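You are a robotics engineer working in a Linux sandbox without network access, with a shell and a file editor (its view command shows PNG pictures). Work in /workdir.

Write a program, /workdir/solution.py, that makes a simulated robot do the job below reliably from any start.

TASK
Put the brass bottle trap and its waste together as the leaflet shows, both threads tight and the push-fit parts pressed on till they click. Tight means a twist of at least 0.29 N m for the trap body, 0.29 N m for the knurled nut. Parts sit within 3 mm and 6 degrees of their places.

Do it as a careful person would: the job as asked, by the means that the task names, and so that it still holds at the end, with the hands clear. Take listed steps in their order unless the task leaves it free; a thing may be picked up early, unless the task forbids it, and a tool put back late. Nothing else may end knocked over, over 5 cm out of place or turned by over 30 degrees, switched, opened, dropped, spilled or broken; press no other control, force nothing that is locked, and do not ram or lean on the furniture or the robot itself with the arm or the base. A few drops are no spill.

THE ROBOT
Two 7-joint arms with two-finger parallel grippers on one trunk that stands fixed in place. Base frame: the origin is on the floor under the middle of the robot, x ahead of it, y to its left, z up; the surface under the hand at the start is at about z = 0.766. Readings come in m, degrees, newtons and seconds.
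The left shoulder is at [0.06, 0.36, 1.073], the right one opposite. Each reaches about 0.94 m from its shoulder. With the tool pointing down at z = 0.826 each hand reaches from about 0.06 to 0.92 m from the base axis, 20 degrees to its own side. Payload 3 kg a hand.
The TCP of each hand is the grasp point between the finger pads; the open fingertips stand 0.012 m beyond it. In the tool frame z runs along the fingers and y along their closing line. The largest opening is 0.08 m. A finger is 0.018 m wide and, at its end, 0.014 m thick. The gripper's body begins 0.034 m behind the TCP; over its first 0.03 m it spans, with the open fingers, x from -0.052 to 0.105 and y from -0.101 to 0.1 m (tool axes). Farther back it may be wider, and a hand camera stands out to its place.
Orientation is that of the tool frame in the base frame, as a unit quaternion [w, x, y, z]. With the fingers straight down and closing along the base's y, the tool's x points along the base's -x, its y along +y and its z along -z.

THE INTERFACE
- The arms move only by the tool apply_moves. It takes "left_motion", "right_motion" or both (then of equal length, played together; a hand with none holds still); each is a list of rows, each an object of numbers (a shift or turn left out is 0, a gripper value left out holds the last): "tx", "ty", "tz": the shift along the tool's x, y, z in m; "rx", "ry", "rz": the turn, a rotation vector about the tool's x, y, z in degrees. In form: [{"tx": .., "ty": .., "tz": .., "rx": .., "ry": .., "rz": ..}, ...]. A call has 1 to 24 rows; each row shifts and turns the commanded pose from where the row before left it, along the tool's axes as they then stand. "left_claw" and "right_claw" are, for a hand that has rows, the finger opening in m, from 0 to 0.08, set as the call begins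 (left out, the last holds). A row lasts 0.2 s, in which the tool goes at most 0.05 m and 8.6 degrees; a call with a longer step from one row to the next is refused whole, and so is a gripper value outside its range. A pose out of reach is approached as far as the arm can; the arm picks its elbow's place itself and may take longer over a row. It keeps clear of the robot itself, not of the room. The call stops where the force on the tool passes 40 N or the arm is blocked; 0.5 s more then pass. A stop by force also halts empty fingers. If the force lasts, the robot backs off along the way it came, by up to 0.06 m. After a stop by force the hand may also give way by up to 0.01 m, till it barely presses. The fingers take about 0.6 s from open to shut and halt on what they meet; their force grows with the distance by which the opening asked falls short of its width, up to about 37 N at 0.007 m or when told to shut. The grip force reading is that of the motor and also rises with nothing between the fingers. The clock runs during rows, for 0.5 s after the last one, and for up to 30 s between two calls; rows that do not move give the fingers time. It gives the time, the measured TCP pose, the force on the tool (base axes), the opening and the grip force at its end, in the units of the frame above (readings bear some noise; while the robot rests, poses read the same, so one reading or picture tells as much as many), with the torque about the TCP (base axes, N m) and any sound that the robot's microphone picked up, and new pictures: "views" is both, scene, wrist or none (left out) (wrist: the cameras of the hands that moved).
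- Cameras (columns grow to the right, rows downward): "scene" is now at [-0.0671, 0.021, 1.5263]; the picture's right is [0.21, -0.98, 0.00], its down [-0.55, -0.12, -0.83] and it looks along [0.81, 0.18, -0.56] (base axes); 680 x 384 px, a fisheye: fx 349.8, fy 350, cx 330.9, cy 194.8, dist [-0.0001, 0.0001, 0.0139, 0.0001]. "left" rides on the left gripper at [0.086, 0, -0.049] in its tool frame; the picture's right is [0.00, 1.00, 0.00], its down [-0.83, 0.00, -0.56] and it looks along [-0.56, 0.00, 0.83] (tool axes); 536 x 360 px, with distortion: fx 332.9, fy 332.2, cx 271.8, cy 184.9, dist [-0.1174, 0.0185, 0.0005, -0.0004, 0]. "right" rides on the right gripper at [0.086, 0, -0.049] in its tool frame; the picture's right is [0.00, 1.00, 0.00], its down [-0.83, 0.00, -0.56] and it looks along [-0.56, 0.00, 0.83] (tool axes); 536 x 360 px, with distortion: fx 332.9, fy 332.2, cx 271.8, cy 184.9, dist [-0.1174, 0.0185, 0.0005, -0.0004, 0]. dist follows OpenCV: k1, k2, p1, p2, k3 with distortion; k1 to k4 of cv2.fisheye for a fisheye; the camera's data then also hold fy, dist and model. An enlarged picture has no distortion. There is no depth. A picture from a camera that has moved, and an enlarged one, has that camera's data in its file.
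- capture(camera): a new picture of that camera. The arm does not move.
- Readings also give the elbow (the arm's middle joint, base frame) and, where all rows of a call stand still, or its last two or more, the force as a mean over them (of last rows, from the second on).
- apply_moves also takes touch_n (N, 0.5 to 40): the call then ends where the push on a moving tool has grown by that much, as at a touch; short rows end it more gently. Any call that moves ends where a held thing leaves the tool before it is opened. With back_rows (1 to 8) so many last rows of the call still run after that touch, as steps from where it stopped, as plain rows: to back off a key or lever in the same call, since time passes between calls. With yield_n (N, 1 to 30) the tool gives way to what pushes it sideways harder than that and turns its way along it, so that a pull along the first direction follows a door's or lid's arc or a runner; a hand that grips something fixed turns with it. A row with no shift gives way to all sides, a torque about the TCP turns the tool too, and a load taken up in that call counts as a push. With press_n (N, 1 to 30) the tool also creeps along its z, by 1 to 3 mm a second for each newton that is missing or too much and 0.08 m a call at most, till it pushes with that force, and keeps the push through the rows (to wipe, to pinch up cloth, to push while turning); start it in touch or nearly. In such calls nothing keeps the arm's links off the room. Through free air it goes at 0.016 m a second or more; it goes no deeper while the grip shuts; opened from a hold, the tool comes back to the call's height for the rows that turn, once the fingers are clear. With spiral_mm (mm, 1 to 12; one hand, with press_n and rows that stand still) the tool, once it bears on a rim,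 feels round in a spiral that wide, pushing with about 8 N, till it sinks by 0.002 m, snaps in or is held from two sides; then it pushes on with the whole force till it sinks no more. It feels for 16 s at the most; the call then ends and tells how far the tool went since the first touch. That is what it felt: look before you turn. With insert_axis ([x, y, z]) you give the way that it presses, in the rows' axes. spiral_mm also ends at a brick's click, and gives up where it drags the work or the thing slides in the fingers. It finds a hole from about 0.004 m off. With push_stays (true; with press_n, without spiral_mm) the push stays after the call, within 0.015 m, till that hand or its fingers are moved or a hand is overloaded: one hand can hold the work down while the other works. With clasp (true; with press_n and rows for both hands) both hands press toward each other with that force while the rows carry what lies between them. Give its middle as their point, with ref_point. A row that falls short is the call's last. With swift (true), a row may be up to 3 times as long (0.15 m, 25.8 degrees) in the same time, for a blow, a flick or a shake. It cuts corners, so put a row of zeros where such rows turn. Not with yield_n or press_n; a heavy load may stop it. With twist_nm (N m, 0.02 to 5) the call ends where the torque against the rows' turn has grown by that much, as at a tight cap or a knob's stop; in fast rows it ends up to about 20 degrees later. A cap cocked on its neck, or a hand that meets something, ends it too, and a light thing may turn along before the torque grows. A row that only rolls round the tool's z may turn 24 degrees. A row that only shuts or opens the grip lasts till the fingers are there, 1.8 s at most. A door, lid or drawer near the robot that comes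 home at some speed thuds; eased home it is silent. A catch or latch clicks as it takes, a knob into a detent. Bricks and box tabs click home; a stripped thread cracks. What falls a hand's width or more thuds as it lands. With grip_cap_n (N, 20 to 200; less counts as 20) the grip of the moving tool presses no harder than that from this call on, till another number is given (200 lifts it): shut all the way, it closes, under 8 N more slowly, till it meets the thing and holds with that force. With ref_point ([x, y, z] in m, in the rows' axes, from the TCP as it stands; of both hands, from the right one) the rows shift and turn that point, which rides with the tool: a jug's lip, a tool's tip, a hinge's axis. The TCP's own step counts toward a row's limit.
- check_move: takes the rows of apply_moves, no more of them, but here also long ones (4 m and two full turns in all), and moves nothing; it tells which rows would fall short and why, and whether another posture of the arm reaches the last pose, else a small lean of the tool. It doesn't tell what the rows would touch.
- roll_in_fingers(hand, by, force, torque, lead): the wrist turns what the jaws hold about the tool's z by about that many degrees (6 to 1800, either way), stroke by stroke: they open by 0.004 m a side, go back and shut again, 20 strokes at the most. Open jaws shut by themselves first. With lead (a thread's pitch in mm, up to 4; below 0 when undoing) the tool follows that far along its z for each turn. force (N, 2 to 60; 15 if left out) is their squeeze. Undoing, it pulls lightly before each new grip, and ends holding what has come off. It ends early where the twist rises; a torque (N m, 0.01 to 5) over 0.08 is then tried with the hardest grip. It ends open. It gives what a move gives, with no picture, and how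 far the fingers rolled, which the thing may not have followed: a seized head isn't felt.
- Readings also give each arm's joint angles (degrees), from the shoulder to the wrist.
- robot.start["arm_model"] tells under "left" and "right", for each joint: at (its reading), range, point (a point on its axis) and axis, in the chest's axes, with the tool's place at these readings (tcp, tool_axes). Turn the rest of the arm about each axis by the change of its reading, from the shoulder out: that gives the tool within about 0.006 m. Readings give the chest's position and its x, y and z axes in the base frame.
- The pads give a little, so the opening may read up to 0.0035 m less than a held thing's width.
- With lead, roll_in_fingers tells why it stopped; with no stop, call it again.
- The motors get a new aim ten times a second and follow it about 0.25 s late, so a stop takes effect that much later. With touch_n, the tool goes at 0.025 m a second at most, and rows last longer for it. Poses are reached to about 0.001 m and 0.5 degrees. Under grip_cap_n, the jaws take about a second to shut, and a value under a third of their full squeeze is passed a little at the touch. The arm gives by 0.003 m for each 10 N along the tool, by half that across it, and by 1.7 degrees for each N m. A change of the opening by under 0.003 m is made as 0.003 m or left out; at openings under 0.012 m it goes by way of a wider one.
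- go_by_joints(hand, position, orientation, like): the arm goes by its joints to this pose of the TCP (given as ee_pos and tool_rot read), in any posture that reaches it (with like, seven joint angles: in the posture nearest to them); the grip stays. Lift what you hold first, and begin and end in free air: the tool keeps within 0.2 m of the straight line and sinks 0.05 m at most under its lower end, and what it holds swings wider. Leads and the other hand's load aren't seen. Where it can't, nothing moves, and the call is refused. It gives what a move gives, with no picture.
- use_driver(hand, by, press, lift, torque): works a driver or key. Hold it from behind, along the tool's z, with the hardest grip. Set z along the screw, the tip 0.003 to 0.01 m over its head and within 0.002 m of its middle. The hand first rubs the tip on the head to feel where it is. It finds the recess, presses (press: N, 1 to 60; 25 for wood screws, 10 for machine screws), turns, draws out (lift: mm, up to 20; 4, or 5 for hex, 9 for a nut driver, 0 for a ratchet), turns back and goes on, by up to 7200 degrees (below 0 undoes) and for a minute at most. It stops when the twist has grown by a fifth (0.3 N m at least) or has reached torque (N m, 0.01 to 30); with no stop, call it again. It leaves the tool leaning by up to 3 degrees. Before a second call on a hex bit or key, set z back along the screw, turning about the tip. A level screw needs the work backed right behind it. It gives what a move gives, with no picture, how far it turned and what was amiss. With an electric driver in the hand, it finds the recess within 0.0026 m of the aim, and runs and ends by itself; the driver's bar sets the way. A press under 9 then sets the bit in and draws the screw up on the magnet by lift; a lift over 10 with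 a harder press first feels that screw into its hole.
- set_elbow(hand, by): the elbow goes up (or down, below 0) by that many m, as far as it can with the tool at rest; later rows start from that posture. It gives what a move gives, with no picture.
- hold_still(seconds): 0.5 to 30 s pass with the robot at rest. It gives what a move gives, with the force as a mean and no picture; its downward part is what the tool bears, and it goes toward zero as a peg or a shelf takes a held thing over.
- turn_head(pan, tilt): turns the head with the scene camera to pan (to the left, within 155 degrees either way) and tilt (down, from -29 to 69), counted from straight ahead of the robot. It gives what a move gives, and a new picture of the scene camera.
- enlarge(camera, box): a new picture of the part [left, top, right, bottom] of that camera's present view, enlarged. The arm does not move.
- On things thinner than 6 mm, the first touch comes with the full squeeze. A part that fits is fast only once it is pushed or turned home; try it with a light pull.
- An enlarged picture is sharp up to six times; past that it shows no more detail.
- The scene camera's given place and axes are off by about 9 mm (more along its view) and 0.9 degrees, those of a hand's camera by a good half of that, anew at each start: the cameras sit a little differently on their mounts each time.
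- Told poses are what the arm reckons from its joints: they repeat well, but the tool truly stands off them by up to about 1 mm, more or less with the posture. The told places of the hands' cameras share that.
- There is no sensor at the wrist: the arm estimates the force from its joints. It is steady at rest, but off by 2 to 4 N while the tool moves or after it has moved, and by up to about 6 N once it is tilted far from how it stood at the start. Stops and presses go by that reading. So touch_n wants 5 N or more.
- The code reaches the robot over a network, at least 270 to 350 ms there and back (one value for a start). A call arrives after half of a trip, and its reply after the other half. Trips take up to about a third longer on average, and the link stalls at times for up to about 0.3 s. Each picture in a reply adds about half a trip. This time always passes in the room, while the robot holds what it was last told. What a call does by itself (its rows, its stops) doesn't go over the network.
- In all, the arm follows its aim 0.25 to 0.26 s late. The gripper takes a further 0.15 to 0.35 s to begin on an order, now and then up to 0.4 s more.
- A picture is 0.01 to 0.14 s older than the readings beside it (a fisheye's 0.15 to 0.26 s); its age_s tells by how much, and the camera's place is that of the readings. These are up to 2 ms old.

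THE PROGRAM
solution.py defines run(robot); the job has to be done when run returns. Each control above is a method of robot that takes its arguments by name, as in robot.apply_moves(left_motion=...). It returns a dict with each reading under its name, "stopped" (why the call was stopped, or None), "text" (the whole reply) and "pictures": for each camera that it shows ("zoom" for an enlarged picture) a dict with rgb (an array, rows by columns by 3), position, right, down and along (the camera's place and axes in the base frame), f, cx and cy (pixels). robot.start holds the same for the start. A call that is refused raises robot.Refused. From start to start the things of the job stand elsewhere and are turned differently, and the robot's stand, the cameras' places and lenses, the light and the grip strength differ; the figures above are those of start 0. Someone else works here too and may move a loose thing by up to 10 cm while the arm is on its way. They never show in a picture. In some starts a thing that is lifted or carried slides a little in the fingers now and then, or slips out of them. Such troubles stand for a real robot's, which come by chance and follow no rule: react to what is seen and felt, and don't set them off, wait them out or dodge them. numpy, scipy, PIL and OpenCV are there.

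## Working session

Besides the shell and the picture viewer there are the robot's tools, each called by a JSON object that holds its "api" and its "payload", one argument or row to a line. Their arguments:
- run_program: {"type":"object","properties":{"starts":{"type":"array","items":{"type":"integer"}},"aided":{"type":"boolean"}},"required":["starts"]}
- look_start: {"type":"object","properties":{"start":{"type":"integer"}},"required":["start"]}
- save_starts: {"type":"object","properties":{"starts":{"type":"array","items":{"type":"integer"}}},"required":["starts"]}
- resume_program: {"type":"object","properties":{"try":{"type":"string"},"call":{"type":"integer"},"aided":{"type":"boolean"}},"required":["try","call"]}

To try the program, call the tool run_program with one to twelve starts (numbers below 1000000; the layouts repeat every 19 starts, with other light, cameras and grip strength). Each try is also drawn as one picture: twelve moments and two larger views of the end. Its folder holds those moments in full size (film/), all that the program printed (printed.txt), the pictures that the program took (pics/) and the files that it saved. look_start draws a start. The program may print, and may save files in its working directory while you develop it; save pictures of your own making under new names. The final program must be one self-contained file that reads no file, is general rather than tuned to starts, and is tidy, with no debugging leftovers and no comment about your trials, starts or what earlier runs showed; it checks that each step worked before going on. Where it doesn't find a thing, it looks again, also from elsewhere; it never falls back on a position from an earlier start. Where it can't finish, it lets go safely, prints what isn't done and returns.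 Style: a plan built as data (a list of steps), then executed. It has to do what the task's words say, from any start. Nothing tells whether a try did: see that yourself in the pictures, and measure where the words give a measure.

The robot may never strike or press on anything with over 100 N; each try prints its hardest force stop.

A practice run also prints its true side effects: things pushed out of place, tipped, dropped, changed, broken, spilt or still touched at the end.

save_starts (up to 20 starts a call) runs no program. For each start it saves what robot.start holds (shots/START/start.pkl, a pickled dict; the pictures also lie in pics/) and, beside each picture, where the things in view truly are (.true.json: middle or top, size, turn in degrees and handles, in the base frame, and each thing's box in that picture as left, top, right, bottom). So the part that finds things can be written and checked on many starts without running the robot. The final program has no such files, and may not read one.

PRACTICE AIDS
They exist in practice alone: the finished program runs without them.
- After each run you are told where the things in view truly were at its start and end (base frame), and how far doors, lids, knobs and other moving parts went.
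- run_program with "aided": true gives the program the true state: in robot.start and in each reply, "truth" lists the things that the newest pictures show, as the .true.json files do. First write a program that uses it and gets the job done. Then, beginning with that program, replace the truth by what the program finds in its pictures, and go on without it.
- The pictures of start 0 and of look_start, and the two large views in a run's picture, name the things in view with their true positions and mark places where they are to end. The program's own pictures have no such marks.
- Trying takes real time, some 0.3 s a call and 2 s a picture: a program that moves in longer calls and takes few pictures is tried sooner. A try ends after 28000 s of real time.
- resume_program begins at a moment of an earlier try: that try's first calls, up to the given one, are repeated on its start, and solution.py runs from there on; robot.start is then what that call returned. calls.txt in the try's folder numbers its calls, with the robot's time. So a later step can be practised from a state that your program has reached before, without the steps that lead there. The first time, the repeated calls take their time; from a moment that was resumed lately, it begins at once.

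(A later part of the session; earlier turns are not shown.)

```bash
cd /workdir; ls; ls dev src runs | head -150; wc -l src/*.py; cat src/build.sh; cat dev/hook.py
```

```text
__pycache__
dev
pics
runs
shots
solution.py
src
start0
survey.py
dev:
boss.py
cal0.pkl
cal16.pkl
devlib.py
e1.py
e2.py
e3.py
e4.py
e5.py
ed.py
f.sh
hook.py
kin.py
kin2.py
kk.py
lg.sh
log.txt
meas.py
meas2.py
mock.py
mont.py
recal.py
room.py
sheet.py
side.py
sm.sh
src_022
t_bias.py
t_bias2.py
t_body.py
t_cal.py
t_col.py
t_col2.py
t_drift.py
t_first.py
t_gap.py
t_gap2.py
t_gap3.py
t_insp.py
t_kin.py
t_leaf.py
t_lu.py
t_mem.py
t_mockbody.py
t_model.py
t_park.py
t_plan.py
t_plan2.py
t_prof.py
t_prof2.py
t_ref.py
t_ring.py
t_scan.py
t_see.py
t_tube.py
t_tube2.py
t_tw.py
tomo.py
top.py
vis0.py

runs:
002_start1
003_start0
004_start0
006_start0
007_start0
008_start0
009_start0
010_start0
011_start0
012_start0
013_start0
014_start0
014_start1
014_start2
014_start3
015_start0
015_start3
015_start4
015_start6
015_start7
015_start8
016_start0
016_start1
016_start10
016_start12
016_start14
016_start2
016_start3
016_start5
016_start7
016_start9
017_start0
017_start1
017_start2
017_start9
018_start0
018_start1
018_start12
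018_start2
018_start3
018_start9
019_start0
020_start1
021_start0
021_start1
021_start12
021_start2
021_start3
021_start9
022_start114
022_start115
022_start116
022_start118
022_start119
022_start120
022_start121
022_start122
022_start124
022_start125
022_start127
022_start129

src:
a_head.py
b_parts.py
build.sh
c_vision.py
d_room.py
e_hand.py
f_job.py
g_fit.py
h_screw.py
i_plan.py
   73 src/a_head.py
  192 src/b_parts.py
  282 src/c_vision.py
  249 src/d_room.py
  141 src/e_hand.py
  274 src/f_job.py
  391 src/g_fit.py
  103 src/h_screw.py
   94 src/i_plan.py
 1799 total
#!/bin/bash
# build.sh [dev files...] -> /workdir/solution.py
cd /workdir; cat src/[a-i]_*.py > solution.py
for f in "$@"; do echo >> solution.py; cat dev/$f >> solution.py; done
python3 -m py_compile solution.py && wc -l solution.py

# ================================================================ development hook
import time as _time, pickle as _pickle, traceback as _tb
np.set_printoptions(precision=2, suppress=True, linewidth=250)
_LOG = open("log.txt", "w"); _S = dict(n=0, clock=0, truth=[], pic=0, views=[], p=None)
def _log(*a): print("%4d %5.0f" % (_S["n"], _S["clock"]), *a, file=_LOG, flush=True)
_NAMES = {"bottle": "trap bottle", "flange": "waste flange", "dome": "waste dome"}
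def _truth(part):
    for t in _S["truth"] or []:
        if t["name"] == _NAMES.get(part.name, part.name): return "TRUE %s yaw %s tilt %s z %s" % (t["centre"], t["yaw"], t["tilt"], t["foot_top_z"])
    return ""
def _pose(part, T):
    return "None" if T is None else "mid %s lean %.1f head %.1f foot %.1f" % ((part.middle(T) * 1e3), lean_of(T), heading_of(T[:3, 0]), T[2, 3] * 1e3)
class _Proxy:
    def __init__(s, r): s.r = r; s.start = r.start; s.Refused = r.Refused
    def __getattr__(s, name):
        f = getattr(s.r, name)
        def call(**k):
            if _S["clock"] > _LIMIT: raise _Over()
            try: rep = f(**k)
            except s.r.Refused as e:
                _log("REFUSED", name, str(e)[:300]); raise
            _S["n"] += 1; _S["clock"] = rep.get("clock", _S["clock"])
            if rep.get("truth"): _S["truth"] = rep["truth"]
            h = k.get("hand") or ("left" if "left_motion" in k else "right" if "right_motion" in k else None)
            if h:
                extra = [l for l in rep["text"].split("\n") if not l.startswith(("left_", "right_", "clock", "chest", "head ", "left joints allow", "right joints allow", "stops so far", "stopped in"))]
                T = shift(rep[h + "_ee_pos"]); T[:3, :3] = Rotation.from_quat(np.roll(rep[h + "_tool_rot"], -1)).as_matrix()
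                _log("   ", name[:5], h[0], len(k.get(h + "_motion", [])), {a.replace(h, ""): (round(b, 4) if isinstance(b, float) else b) for a, b in k.items() if not isinstance(b, list) and a != "hand"} or "",
                     T[:3, 3] * 1e3, "y%.1f l%.1f" % (wrapped(heading_of(T[:3, 1]) - 90), 180 - lean_of(T)), "F", rep[h + "_wrist_force"], "M", rep[h + "_moment"], "w%.1f" % (rep[h + "_gripper_width"] * 1e3),
                     "q", np.round(rep[h + "_joint angles"]).astype(int), (rep["stopped"] or "")[:70], extra or "")
            return rep
        return call
_fits = []
_fit0 = fit
def fit(view, part, pose, freedoms, blockers=()):
    hit = _fit0(view, part, pose, freedoms, blockers); _fits.append((view, part, hit[0], hit[1], list(blockers))); return hit
_look0 = Camera.look
def _look(s, *a):
    v = _look0(s, *a); v.n = _S["n"]; v.cam = s.name; _S["view"] = v; return v
Camera.look = _look
def _draw(tag, view, items):
    im = cv2.resize(view.rgb, None, fx=2, fy=2, interpolation=cv2.INTER_CUBIC)
    for part, T, bl in items:
        for u in view.project(outline(view, part, T, bl, 5)[0]): cv2.circle(im, (int((2 * u[0] + .5) * 8), int((2 * u[1] + .5) * 8)), 8, (255, 0, 255), -1, cv2.LINE_AA, shift=3)
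    cv2.putText(im, "%d %s" % (view.n, tag), (5, 24), 0, .8, (0, 255, 0), 2); cv2.imwrite("v%04d_%s.jpg" % (view.n, tag.split()[0]), im[..., ::-1], [1, 85])
def _keep(kind, view, **k):
    view.maps = {}; v = {a: b for a, b in view.__dict__.items()}; _pickle.dump(dict(kind=kind, view=v, truth=_S["truth"], **k), open("k%04d_%s.pkl" % (view.n, kind), "wb"))
def _state(p):
    h = p.hand
    return dict(kit=p.room.kit.copy(), fitted={a.name: b for a, b in p.room.fitted.items()}, loose={a.name: b for a, b in p.room.loose.items()}, tool=h.measured, width=float(h.reading("gripper_width")), load=h.load and (h.load[0].name, h.load[1]))
def _wrap(cls, name, after):
    f = getattr(cls, name)
    def g(s, *a, **k):
        i = len(_fits); st = _state(s) if s.room else None
        try: r = f(s, *a, **k)
        except Trouble as e:
            _log(name, "TROUBLE", e)
            if name == "line_up": after(s, a, None, _fits[i:], st)
            raise
        after(s, a, r, _fits[i:], st); return r
    setattr(cls, name, g)
def _sc(fs, part): return " ".join("%.2f" % f[2] for f in fs if f[1] is part)
def _a_examine(s, a, r, fs, st):
    _log("EXAMINE", a[0].name, _sc(fs, a[0]), _pose(a[0], r), _truth(a[0])); _draw("examine " + a[0].name, _S["view"], [(a[0], fs[-1][3] if r is None else r, fs[-1][4])]); _keep("examine", _S["view"], part=a[0].name, state=st, result=r)
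def _a_locate(s, a, r, fs, st): _log("LOCATE", a[1].name, "%.2f" % fs[-1][2], "kit", s.room.kit[:3, 3] * 1e3, "moved", (s.room.kit - st["kit"])[:2, 3] * 1e3, "fine", (s.room.pose_of(a[1]) - fs[-1][3])[:2, 3] * 1e3, _truth(a[1])); _S["loc"] = (fs[-1][1], s.room.pose_of(a[1]), fs[-1][4])
def _a_line(s, a, r, fs, st):
    part, h = a[0].part, s.hand
    if h.load and fs:
        d = (h.measured @ h.load[1]); e = h.measured @ st["load"][1]
        _log("LINEUP", part.name, _sc(fs, part), "in-hand change", (part.middle(d) - part.middle(e)) * 1e3, "foot", (d - e)[:3, 3] * 1e3, rotation_of(d @ inverse(e)), _pose(part, d), _truth(part))
        _draw("lineup " + part.name, _S["view"], [(part, d, h.solids()[:6]), _S["loc"]]); _keep("lineup", _S["view"], part=part.name, state=st, after=_state(s))
def _a_inspect(s, a, r, fs, st):
    part = a[1].part; _log("INSPECT", part.name, _sc(fs, part), _pose(part, r), "height %.1f" % s.room.height_of(r) if r is not None else "", _truth(part))
    _draw("inspect " + part.name, _S["view"], [(part, fs[-1][3] if r is None else r, fs[-1][4]), _S["loc"]]); _keep("inspect", _S["view"], part=part.name, state=st, after=_state(s), result=r)
def _a_survey(s, a, r, fs, st):
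    for part in a[1]: _log("SURVEY", part.name, _pose(part, s.room.loose.get(part)))
    for v in a[0]: _draw("survey", v, [(p, T, []) for p, T in s.room.loose.items()]); _keep("survey", v, state=st)
def _a_cal(s, a, r, fs, st): _log("CAL", a[0].side, _sc(fs, BOTTLE), "kit", s.room.kit[:3, 3] * 1e3, "%.2f" % heading_of(s.room.kit[:3, 0]), a[0].camera.correction[:3, 3] * 1e3, rotation_of(a[0].camera.correction), _truth(BOTTLE))
_wrap(Bench, "examine", _a_examine); _wrap(Bench, "locate_trap", _a_locate); _wrap(Fitter, "line_up", _a_line); _wrap(Fitter, "find_on_trap", _a_inspect); _wrap(Bench, "survey", _a_survey); _wrap(Bench, "calibrate_from", _a_cal)
_wrap(Bench, "touch_bottle", lambda s, a, r, fs, st: _log("TOUCH lift %.1f" % (r * 1e3)))
_wrap(Plumber, "let_go_and_weigh", lambda s, a, r, fs, st: _log("TWIST %.2f turned %.1f" % (r, s.turned[a[0]]), _truth(a[0])))
_wrap(Fitter, "press", lambda s, a, r, fs, st: _log("PRESSED", a[0].part.name, r))
def _trace(cls):
    f = cls.do
    def g(s, p):
        try: f(s, p)
        except Trouble: raise
        except Exception: _log(_tb.format_exc()); raise
    cls.do = g
for _c in (Prepare, PutOn, Screw): _trace(_c)
cv2.setNumThreads(1)
_attempt0 = attempt
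_UNTIL = None
_RESUME = None
_LIMIT = 1700
class _Over(BaseException): pass
def _load(p):
    d = _pickle.load(open("/workdir/runs/%s/step%02d.pkl" % _RESUME, "rb")); st = d["state"]; P = {q.name: q for q in [BOTTLE] + LOOSE_PARTS}
    p.room = Room(st["kit"]); p.room.fitted = {P[a]: b for a, b in st["fitted"].items()}; p.room.loose = {P[a]: b for a, b in st["loose"].items()}
    for i, h in enumerate(p.hands):
        h.camera.correction, h.pose, h.opening, h.reply = d["corr"][i], d["pose"][i], d["opening"][i], p.robot.r.start
        if h.side == d["side"]: p.hand = h
    p.head_pose, p.turned = d["head"], {P[a]: b for a, b in d["turned"].items()}; _S["n"] = d["n"]
def attempt(p, step):
    if _RESUME and PLAN.index(step) < _RESUME[1]: return True
    if _RESUME and PLAN.index(step) == _RESUME[1] and p.room is None: _load(p)
    if _UNTIL is not None and step is not PLAN[-1] and PLAN.index(step) >= _UNTIL: return False
    _log("=====", PLAN.index(step), step.words, "cpu %.0f" % _time.process_time(), "real %.0f" % (_time.time() - _T0))
    if p.room:
        _pickle.dump(dict(state=_state(p), corr=[h.camera.correction for h in p.hands], grey=[h.camera.grey for h in p.hands] + [p.head.grey], pose=[h.pose for h in p.hands], opening=[h.opening for h in p.hands], side=p.hand.side, head=p.head_pose, turned={a.name: b for a, b in p.turned.items()}, n=_S["n"]), open("step%02d.pkl" % PLAN.index(step), "wb"))
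    try: return _attempt0(p, step)
    except Exception:
        _log(_tb.format_exc()); print(_tb.format_exc()[-600:]); return False
_run0 = run
def run(robot):
    r = _Proxy(robot)
    if _RESUME: r.start = _pickle.load(open("/workdir/runs/%s/start.pkl" % _RESUME[0], "rb"))
    _pickle.dump(dict(r.start), open("start.pkl", "wb"))
    try: _run0(r)
    except _Over: print("DEV TIME LIMIT")
    _log("END", "cpu %.0f" % _time.process_time(), "real %.0f" % (_time.time() - _T0))
_T0 = _time.time()

_print0 = print
def print(*a, **k):
    if "file" not in k: _log("PRINT", *a)
    _print0(*a, **k)
```

```bash
cd /workdir; cat src/a_head.py src/b_parts.py src/c_vision.py
```

```text
"""Put the brass bottle trap and its waste together as the leaflet shows.

The job is the list PLAN at the end of this file. Every part is found by fitting its
outline to the camera pictures, and every arm pose is checked for reach and clearance
before the arm goes there. Lengths are in m unless marked mm, angles are in degrees,
and a pose is a 4 x 4 matrix in the base frame.
"""
import itertools
from contextlib import suppress
from dataclasses import dataclass, replace

import cv2
import numpy as np
from scipy.optimize import least_squares
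from scipy.spatial.transform import Rotation

MM = 0.001
X, Y, Z = np.eye(3)


class Trouble(Exception):
    """A step did not work; it may be tried again."""


# ---------------------------------------------------------------- poses

def shift(offset):
    pose = np.eye(4)
    pose[:3, 3] = offset
    return pose


def turn(rotation, about=(0, 0, 0)):
    """The turn by a rotation vector about a point."""
    pose = np.eye(4)
    pose[:3, :3] = Rotation.from_rotvec(rotation, degrees=True).as_matrix()
    pose[:3, 3] = about - pose[:3, :3] @ about
    return pose


def apply(pose, points):
    return (points.reshape(-1, 3) @ pose[:3, :3].T + pose[:3, 3]).reshape(points.shape)


def inverse(pose):
    return np.linalg.inv(pose)


def unit(vector):
    return vector / np.linalg.norm(vector, axis=-1, keepdims=True)


def rotation_of(pose):
    return Rotation.from_matrix(pose[:3, :3]).as_rotvec(degrees=True)


def lean_of(pose):
    return np.degrees(np.arccos(np.clip(pose[2, 2], -1, 1)))


def heading_of(vector):
    return np.degrees(np.arctan2(vector[1], vector[0]))


def wrapped(angle):
    return (angle + 180) % 360 - 180


def tool_pose(position, yaw=0.0, tilt=0.0):
    """Fingers down and the camera behind them; a tilt swings the fingers forward."""
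    return shift(position) @ turn(Z * yaw) @ turn(Y * (180 - tilt))


# ---------------------------------------------------------------- the parts

def circle(radius, step):
    """Directions to points that lie a step apart on a circle."""
    angle = np.arange(0, 2 * np.pi, step / radius)
    return np.array([np.cos(angle), np.sin(angle), 0 * angle]).T


class Turned:
    """A round solid, from its section: (radius, height[, chamfer]) in mm, anticlockwise."""

    def __init__(self, section, lines=()):
        corners = np.array([corner[:2] for corner in section], float)
        points = []
        for i, corner in enumerate(corners):
            back, on = corners[i - 1] - corner, corners[(i + 1) % len(corners)] - corner
            chamfer = section[i][2] if len(section[i]) > 2 else 0.5
            if chamfer and corner[0] and back[0] * on[1] < back[1] * on[0]:
                points += [corner + chamfer * unit(back), corner + chamfer * unit(on)]
            else:
                points.append(corner)
        points = np.array(points)
        self.section = points * MM
        self.circles = [c * MM for c in np.array([*points, *lines]) if c[0]]
        self.radius, self.height = self.section.max(axis=0)
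        self.centre, self.reach = Z * self.height / 2, np.hypot(self.radius, self.height / 2)
        mask = np.zeros((int(self.height * 1e4) + 200, int(self.radius * 1e4) + 100), np.uint8)
        cv2.fillPoly(mask, [np.round(points * 10 + [0, 100]).astype(np.int32)], 1)
        self.mask = cv2.erode(mask, np.ones((3, 3))).astype(bool)
        self.field = cv2.distanceTransform(1 - mask, cv2.DIST_L2, 5) * MM / 10

    def cells(self, points):
        """The nearest cells of the section's grid, and how far off that grid the points are."""
        across = np.sqrt(points[..., 0] ** 2 + points[..., 1] ** 2) * 1e4 + 0.5
        up = points[..., 2] * 1e4 + 100.5
        columns, rows = np.minimum(across, self.mask.shape[1] - 1), np.clip(up, 0, len(self.mask) - 1)
        return (rows.astype(int), columns.astype(int)), (across - columns, up - rows)

    def holds(self, points):
        return self.mask[self.cells(points)[0]]

    def distance(self, points):
        cells, (across, up) = self.cells(points)
        return np.sqrt(self.field[cells] ** 2 + (across ** 2 + up ** 2) * (MM / 10) ** 2)

    def skin(self, step):
        """Points all over its surface."""
        circles = []
        for one, other in zip(self.section, np.roll(self.section, -1, axis=0)):
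            count = int(np.linalg.norm(other - one) / step + 0.8)
            circles += [one + (other - one) * (i + 0.5) / count for i in range(count)]
        return np.vstack([circle(radius, step) * radius + Z * height
                          for radius, height in circles if radius])

    def edges(self, eye, step):
        """Points on the circles and on the flanks seen from eye, with their tangents."""
        points, tangents = [], []
        for radius, height in self.circles:
            ways = circle(radius, step)
            points.append(ways * radius + Z * height)
            tangents.append(ways[:, [1, 0, 2]] * [-1, 1, 0])
        for (radius, low), (other, high) in zip(self.section, np.roll(self.section, -1, axis=0)):
            if radius == other and high > low + step and np.hypot(*eye[:2]) > radius > 0:
                heights = np.arange(low + step / 2, high, step / 2)[:, None]
                for side in (1, -1):
                    angle = np.arctan2(eye[1], eye[0]) + side * np.arccos(radius / np.hypot(*eye[:2]))
                    points.append(radius * (np.cos(angle) * X + np.sin(angle) * Y) + heights * Z)
                    tangents.append(np.ones_like(heights) * Z)
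        return np.vstack(points), np.vstack(tangents)


class Block:
    """A box, from its extents along x, y and z in mm."""

    def __init__(self, *extents):
        self.low, self.high = np.array(extents).T * MM
        self.centre, self.reach = (self.low + self.high) / 2, np.linalg.norm(self.high - self.low) / 2

    def holds(self, points):
        return ((points > self.low) & (points < self.high - MM / 5)).all(axis=-1)

    def distance(self, points):
        beyond = np.maximum(self.low - points, points - self.high)
        return np.linalg.norm(np.maximum(beyond, 0), axis=-1) + np.minimum(beyond.max(axis=-1), 0)

    def skin(self, step):
        """Points all over its surface."""
        ticks = [np.linspace(a, b, int((b - a) / step) + 2) for a, b in zip(self.low, self.high)]
        points = np.array(list(itertools.product(*ticks)))
        return points[((points == self.low) | (points == self.high)).any(axis=1)]

    def edges(self, eye, step):
        """Points on the edges of its top face, with their tangents."""
        points, tangents = [], []
        for axis, way in enumerate((X, Y)):
            along = np.arange(0, self.high[axis] - self.low[axis], step)[:, None]
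            points += [self.high - along * way, np.r_[self.low[:2], self.high[2]] + along * way]
            tangents += [np.ones_like(along) * way] * 2
        return np.vstack(points), np.vstack(tangents)


@dataclass(eq=False)
class Part:
    """A part of the kit. Its frame has the origin in its foot and z along its axis. Sizes in mm."""
    name: str
    shape: Turned
    colour: str
    seat: float = 0         # height of its foot over the board in the finished trap
    pinch: float = 0        # height at which the fingers take it
    width: float = 0        # its width there
    tips: float = 0         # height under which the fingertips may not reach
    wall: float = 0         # for a soft ring, which is taken by its wall: the wall's radius
    ledge: tuple = (0, 0)   # to press it down: the fingers' opening and the height they bear on
    pedestal: float = 0     # height of the pedestal it is laid out on
    rests: tuple = ()       # leans at which it can come to rest other than upright
    props: tuple = ()       # for a ring: leans at which it may stay propped up after a fall
    reversible: bool = False
    extras: tuple = ()      # pieces that are not round about its axis, each a shape and a pose

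    def solids(self, pose):
        return [(self.shape, pose)] + [(shape, pose @ place) for shape, place in self.extras]

    def middle(self, pose):
        return apply(pose, self.shape.centre)

    def resting(self, lean, heading):
        """Its pose when it lies on the plane z = 0 with its middle over the origin."""
        pose = turn(Z * heading) @ turn(Y * lean) @ shift(-self.shape.centre)
        return shift(-Z * self.lowest(pose)) @ pose

    def core(self):
        """For a ring: points on the circle through the middle of its wall."""
        radius, height = (self.shape.section.min(axis=0) + self.shape.section.max(axis=0)) / 2
        return circle(1, np.pi / 18) * radius + Z * height

    def lowest(self, pose):
        return pose[2, 3] + (self.shape.section @ [-np.hypot(*pose[:2, 2]), pose[2, 2]]).min()

    def highest(self, pose):
        return pose[2, 3] + (self.shape.section @ [np.hypot(*pose[:2, 2]), pose[2, 2]]).max()


def ring(inner, outer, height, mouth=0.9):
    return Turned([(inner, 0, mouth), (outer, 0), (outer, height), (inner, height)])


RING_PROPS = 12, 24, 36, 50, 65, 80
STAND = Block((-55, 55), (-55, 55), (0, 9.8))
BOTTLE = Part(
    "bottle", Turned([(0, 9.8), (32.6, 9.8, 0), (32.6, 26.5), (26.7, 26.5), (26.7, 66.2), (21, 66.2),
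                      (21, 72.5), (21.7, 72.5, 0), (21.7, 83), (18.8, 83, 1), (18.8, 26, 0), (0, 26)],
                     lines=[(26.7, 61.8), (18.8, 65.4)]),
    "brass", extras=[(STAND, np.eye(4))])
BLACK_SEAL = Part(
    "black seal", ring(22.3, 26.7, 5), "dark",
    seat=66, pinch=4, width=4.9, tips=2.8, wall=23.6, ledge=(45.4, 5), pedestal=8, props=RING_PROPS)
BODY = Part(
    "trap body", Turned([(22.3, 0), (26.7, 0), (26.7, 52), (20.4, 52), (20.4, 66), (16.2, 66, 1.3),
                         (16.2, 12, 0), (22.3, 12)], lines=[(26.7, 13), (26.7, 48.5)]),
    "brass", seat=71, pinch=61, width=40.8, tips=54.5, ledge=(28, 66),
    extras=[(ring(13, 15.5, 36, 0.5), shift([0.0215, 0, 0.0315]) @ turn(Y * 90))])
TUBE = Part(
    "inlet tube", Turned([(15, 0, 0), (15.7, 0, 0.3), (15.7, 110, 0.3), (15, 110, 0)]), "brass",
    seat=93, pinch=100, width=31.4, tips=70, ledge=(18, 110), rests=(90,), reversible=True)
WASHER = Part(
    "blue washer", ring(16.3, 20.1, 6.8, 0.8), "blue",
    seat=137, pinch=4, width=39.4, tips=0.8, ledge=(33.4, 7), pedestal=8, props=RING_PROPS)
NUT = Part(
    "knurled nut", Turned([(20.9, 0), (24.7, 0), (24.7, 19), (16.3, 19, 0.9), (16.3, 16, 0),
                           (20.9, 16)]),
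    "brass", seat=128, pinch=11, width=49.4, tips=3.5, ledge=(36, 19), rests=(90,))
WASTE = Part(
    "waste body", Turned([(16.2, 0), (19.3, 0), (19.3, 40), (28.7, 40), (28.7, 44), (19.6, 44),
                          (19.6, 50), (16.7, 50, 0.7), (16.7, 38), (9.7, 38), (9.7, 16, 0), (16.2, 16)],
                         lines=[(19.3, 16), (19.3, 18.5)]),
    "brass", seat=187, pinch=42, width=57.4, tips=28, ledge=(24, 50), rests=(77,))
WHITE_SEAL = Part(
    "white seal", ring(20.1, 28.7, 6), "white",
    seat=231, pinch=5, width=8.9, tips=2.8, wall=23.6, ledge=(42, 6), pedestal=8, props=RING_PROPS)
FLANGE = Part(
    "flange", Turned([(13.7, 0), (16.4, 0), (16.4, 12), (28.7, 12), (28.7, 18, 1), (13.7, 18, 1)]),
    "brass", seat=225, pinch=15, width=57.4, tips=6, ledge=(28, 18), rests=(44,))
CATCHER = Part(
    "hair catcher", Turned([(0, 0), (13.2, 0), (13.2, 14), (11.5, 14, 0), (11.5, 2), (6, 2), (6, 36),
                            (0, 36)]),
    "dark", seat=225, pinch=31, width=12, tips=21, ledge=(0, 36), rests=(108,))
DOME = Part(
    "dome", Turned([(6.4, 0), (10.4, 0), (10.4, 10), (27.2, 10), (27.2, 14.5, 0), (0, 17), (0, 10),
                    (6.4, 10)]),
    "brass", seat=251, pinch=12, width=53.8, tips=3, ledge=(0, 17), rests=(31,))


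# ---------------------------------------------------------------- seeing

BINS = 12
# A colour is a range of blue over red (1 for grey) and a range of brightness (1 for the median).
COLOURS = {"brass": ((0, 0.5), (0, 9)), "blue": ((1.5, 99), (0, 9)),
           "white": ((0.8, 1.25), (1.1, 9)), "dark": ((0.7, 1.5), (0, 0.7))}
# On the trap the parts mirror and shade each other.
COLOURS_ON_TRAP = {"brass": ((0, 0.8), (0, 9)), "blue": ((1.5, 99), (0, 9)),
                   "white": ((0.8, 1.25), (0.7, 9)), "dark": ((0.65, 1.5), (0, 0.65))}


class View:
    """An enlarged picture, with the pose of its camera and that camera's blue over red for grey."""

    def __init__(self, picture, correction, grey):
        self.rgb = picture["rgb"]
        self.grey = grey
        self.told = camera_pose(picture)
        self.camera = self.told @ correction
        self.f = picture["f"]
        self.centre = np.array([picture["cx"], picture["cy"]])
        self.size = np.array(self.rgb.shape[1::-1])
        self.maps = {}

    @property
    def eye(self):
        return self.camera[:3, 3]

    def project(self, points):
        local = apply(inverse(self.camera), points)
        return self.centre + self.f * local[..., :2] / np.maximum(local[..., 2:], MM)

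    def shows(self, points):
        pixels = self.project(points)
        return ((pixels > 2) & (pixels < self.size - 3)).all(axis=-1)

    def coloured(self, colour, table=COLOURS):
        """The mask of the pixels of a colour."""
        image = cv2.GaussianBlur(self.rgb.astype(np.float32) + 3, (0, 0), 1)
        tint, light = image[..., 2] / image[..., 0] / self.grey, image[..., 0] / np.median(image[..., 0])
        (cold, warm), (dim, bright) = table[colour]
        return ((tint > cold) & (tint < warm) & (light > dim) & (light < bright)).astype(np.uint8)

    def share(self, mask, points):
        """The share of the points (along the last axis but one) that fall on the mask."""
        pixels = np.clip(np.round(self.project(points)), 0, self.size - 1).astype(int)
        return (mask[pixels[..., 1], pixels[..., 0]] * self.shows(points)).sum(axis=-1) / max(1, points.shape[-2])

    def blank(self, mask, solids):
        """Clear the mask where the solids stand."""
        for shape, pose in solids:
            pixels = self.project(apply(pose, shape.skin(shape.reach / 8)))
            cv2.fillConvexPoly(mask, cv2.convexHull(np.clip(pixels, -2e4, 2e4).astype(np.int32)), 0)

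    def edge_maps(self, blur):
        """For each edge direction, how clearly each pixel shows such an edge; stacked."""
        if blur not in self.maps:
            image = cv2.GaussianBlur(np.log(self.rgb.astype(np.float32) + 25), (0, 0), blur)
            gx, gy = cv2.Sobel(image, -1, 1, 0) / 8, cv2.Sobel(image, -1, 0, 1) / 8
            xx, xy, yy = (gx * gx).sum(2), (gx * gy).sum(2), (gy * gy).sum(2)
            energy = xx + yy + 1e-9
            weight = 255 * np.sqrt(energy) / (np.sqrt(energy) + 0.024 / blur ** 0.8)
            angles = np.arange(BINS) * np.pi / BINS
            self.maps[blur] = np.vstack([
                cv2.convertScaleAbs(weight * cv2.pow((c * c * xx + 2 * c * s * xy + s * s * yy) / energy, 6))
                for c, s in np.c_[np.cos(angles), np.sin(angles)].astype(np.float32)])
        return self.maps[blur]

    def agreement(self, pixels, normals, blur):
        """How well each of several outlines (rows of pixels) lies on edges, from 0 to 1."""
        layer = np.round(np.arctan2(normals[:, 1], normals[:, 0]) * BINS / np.pi) % BINS
        height = len(self.rgb)
        rows = np.clip(pixels[..., 1], 0, height - 1) + (layer * height).astype(np.float32)
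        return np.concatenate([
            cv2.remap(self.edge_maps(blur), np.ascontiguousarray(pixels[i:i + 30000, :, 0]),
                      rows[i:i + 30000], cv2.INTER_LINEAR).mean(axis=1) / 255
            for i in range(0, len(rows), 30000)])


def camera_pose(picture):
    pose = shift(picture["position"])
    axes = np.array([picture["right"], picture["down"], picture["along"]]).T
    pose[:3, :3] = Rotation.from_matrix(axes).as_matrix()
    return pose


def unhidden(view, points, solids):
    """Which of the points none of the solids hides from the camera."""
    seen = np.ones(len(points), bool)
    for shape, pose in solids:
        local = apply(inverse(pose), points)
        ways = unit(apply(inverse(pose), view.eye) - local)
        nearest = ((shape.centre - local) * ways).sum(axis=1)
        chord = shape.reach ** 2 + nearest ** 2 - ((shape.centre - local) ** 2).sum(axis=1)
        for offset in (0, 1.2 * MM, 0.6 * MM, 1.8 * MM):
            rays = seen & (chord > 0)
            first = np.maximum(nearest[rays] - np.sqrt(chord[rays]), 0.5 * MM) + offset
            steps = (first + np.arange(0, 2 * shape.reach, 2.4 * MM)[:, None]).astype(np.float32)
            probes = local[rays].T.astype(np.float32)[:, None] + steps * ways[rays].T.astype(np.float32)[:, None]
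            seen[rays] = ~shape.holds(np.moveaxis(probes, 0, -1)).any(axis=0)
    return seen


def outline(view, part, pose, blockers, gap):
    """The part's visible edge points, about gap pixels apart, and their normals in the picture."""
    step = gap * np.linalg.norm(part.middle(pose) - view.eye) / view.f
    points, tangents = [], []
    for shape, place in part.solids(pose):
        local, ways = shape.edges(apply(inverse(place), view.eye), step)
        points.append(apply(place, local))
        tangents.append(ways @ place[:3, :3].T)
    points, tangents = np.vstack(points), np.vstack(tangents)
    seen = view.shows(points)
    seen[seen] = unhidden(view, points[seen], part.solids(pose) + list(blockers))
    points, tangents = points[seen], tangents[seen]
    ways = view.project(points + 1e-4 * tangents) - view.project(points)
    return points, unit(ways[:, ::-1] * [-1, 1] + 1e-9)


def slide(way, span):
    """A freedom of a fit: a shift along a direction, by up to span either way."""
    return np.r_[way, 0, 0, 0], span


def swing(axis, span, lever=np.zeros(3)):
    """A freedom of a fit: a turn about an axis, from which a lever leads to the part's middle."""
    return np.r_[np.cross(np.radians(axis), lever), axis], span


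def level(span):
    return [slide(X, span), slide(Y, span)]


def leaning(span):
    return [swing(X, span), swing(Y, span)]


def search(view, part, pose, freedoms, blur, blockers=(), rounds=0):
    """The best pose on a grid over the freedoms, then refined in so many rounds; with its score."""
    points, normals = outline(view, part, pose, blockers, 3 + 1.5 * blur)
    if len(points) < 25:
        return 0.0, pose
    twists = np.array([twist for twist, _ in freedoms])
    middle = part.middle(pose)
    speeds = twists[:, None, :3] + np.cross(np.radians(twists[:, None, 3:]), points - middle)
    pixels = view.project(points)
    slopes = (view.project(points + 1e-5 * speeds) - pixels) / 1e-5
    steps = 0.9 * blur / np.sqrt(((slopes * normals).sum(axis=2) ** 2).mean(axis=1) + 1e-6)
    counts = [int(span / step + 0.5) for (_, span), step in zip(freedoms, steps)]
    grid = np.stack(np.meshgrid(*[np.arange(-n, n + 1) for n in counts]), -1).reshape(-1, len(counts))
    around = np.array(list(itertools.product((0, -1, 1), repeat=len(counts))))
    limits = np.array([span for _, span in freedoms]) + 2 * steps
    flat = slopes.reshape(len(counts), -1).astype(np.float32)
    best = np.zeros(len(counts))
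    for _ in range(rounds + 1):
        trials = np.clip(best + grid * steps, -limits, limits)
        moved = (trials.astype(np.float32) @ flat).reshape(len(trials), -1, 2) + pixels.astype(np.float32)
        scores = view.agreement(moved, normals, blur) - 0.015 * ((trials / limits) ** 2).sum(axis=1)
        if not grid[scores.argmax()].any() or grid is not around:
            steps = steps / 2
        best, grid = trials[scores.argmax()], around
    twist = best @ twists
    return float(scores.max()), shift(twist[:3]) @ turn(twist[3:], middle) @ pose


def scale_of(view, part, point):
    """Half the size of the part at a point, in pixels."""
    return view.f * part.shape.reach / np.linalg.norm(point - view.eye)


def blurs_for(view, part, point):
    scale = scale_of(view, part, point)
    return (4, 2) if scale > 80 else (2,) if scale > 40 else (1.2,)


def fit(view, part, pose, freedoms, blockers=()):
    """Fit the part's outline to the picture, from coarse to fine. Gives the score and the pose."""
    for blur in blurs_for(view, part, part.middle(pose)):
        _, pose = search(view, part, pose, freedoms, blur, blockers, rounds=6)
        freedoms = [(twist, span / 6) for twist, span in freedoms]
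    return search(view, part, pose, freedoms, 1.2, blockers, rounds=10)


def better(likely, possible):
    """Of two fits the likely one, unless the other is clearly better."""
    return possible if possible[0] > likely[0] + 0.06 else likely


def evidence(view, part, score, pose, blockers=()):
    """How much speaks for a fit: one that accounts for more edges counts for more."""
    return (score - 0.25) * len(outline(view, part, pose, blockers, 6)[0])


def coverage(view, part, poses, mask, blockers):
    """For each pose, the share of the part's surface in sight that falls on the mask."""
    skin = part.shape.skin(0.003)
    skin = skin[::len(skin) // (50 if len(poses) > 1 else 500) + 1]
    points = np.vstack([apply(pose, skin) for pose in poses])
    seen = view.shows(points) & unhidden(view, points, blockers + (part.solids(poses[0]) if len(poses) == 1 else []))
    on = view.share(mask, points[:, None]) * seen
    return on.reshape(len(poses), -1).sum(axis=1) / (seen.reshape(len(poses), -1).sum(axis=1) + 5)


def scan(view, part, spots, mask, leans):
    """Fits of the part, at rest with one of the leans, at those spots where the mask suits it."""
    gaps = cv2.distanceTransform(1 - mask, cv2.DIST_L2, 3)
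    middles = spots + Z * part.shape.height / 3
    spots = spots[view.share(gaps < scale_of(view, part, spots.mean(axis=0)), middles[:, None]) > 0]
    if not len(spots):
        return []
    rough, skin = [], np.vstack([apply(pose, shape.skin(part.shape.reach / 6))
                                 for shape, pose in part.solids(np.eye(4)) if shape is not STAND])
    for lean in leans:
        for heading in range(0, 360, 20) if lean or part.extras else [0]:
            rest = part.resting(lean, heading)
            sample = shift(spots.mean(axis=0)) @ rest
            seen = apply(rest, skin[unhidden(view, apply(sample, skin), part.solids(sample))])
            seen = seen[::len(seen) // 30 + 1]
            fills = view.share(gaps < 1.5, spots[:, None] + seen[::5])
            fills[fills > 0.3] = view.share(gaps < 1.5, spots[fills > 0.3, None] + seen)
            for i in peaks(spots, fills):
                blur = blurs_for(view, part, spots[i])[0]
                score, pose = search(view, part, shift(spots[i]) @ rest, level(0.008), blur)
                if score * fills[i] > 0.25:
                    rough.append((evidence(view, part, score * fills[i], pose), pose, fills[i]))
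    hits = []
    for _, pose, fill in unlike(part, rough, 8, 0.02, 35):
        score, pose = fit(view, part, pose, lying_freely(part, pose, 0.004))
        hits.append((score * fill ** 0.5, pose))
    return sorted(hits, key=lambda hit: -evidence(view, part, *hit))


def unlike(part, hits, count, distance, angle):
    """The best few of the hits (each a score, then a pose) of which no two are alike."""
    best = []
    for hit in sorted(hits, key=lambda hit: -hit[0]):
        if len(best) < count and not any(agree(part, hit[1], other[1], distance, angle) for other in best):
            best.append(hit)
    return best


def agree(part, one, other, distance, angle=11):
    """Whether two poses of a part are alike."""
    ways = (0, 2) if part.extras else (2,)
    return (np.linalg.norm(part.middle(one) - part.middle(other)) < distance
            and all(one[:3, way] @ other[:3, way] > np.cos(np.radians(angle)) for way in ways))


def lying_freely(part, pose, span):
    """The freedoms of a part that rests on a level surface."""
    return level(span) + ([swing(Z, 12)] if lean_of(pose) > 10 or part.extras else [])


def peaks(spots, fills):
    """The indices of the best filled spots, well apart from each other."""
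    fills = fills.copy()
    while fills.max() > 0.6:
        best = fills.argmax()
        fills[np.linalg.norm(spots - spots[best], axis=1) < 0.03] = 0
        yield best


def calibrate(sightings, guess):
    """A camera's error on its mount and the place of a point, from sightings of that point.

    A sighting is the told pose of the camera and where the point was seen in its frame.
    """
    def correction(unknowns):
        return shift(unknowns[:3] * MM) @ turn(unknowns[3:6])

    def misses(unknowns):
        point = guess + unknowns[6:] * MM
        rows = [unknowns[:3] / 30, unknowns[3:6] / 3]
        for told, seen in sightings:
            miss = (apply(inverse(told @ correction(unknowns)), point) - seen) / MM
            rows.append(miss - 0.7 * unit(seen) * (miss @ unit(seen)))
        return np.concatenate(rows)

    result = least_squares(misses, np.zeros(9))
    return correction(result.x), guess + result.x[6:] * MM, abs(result.fun[6:]).max() * MM
```

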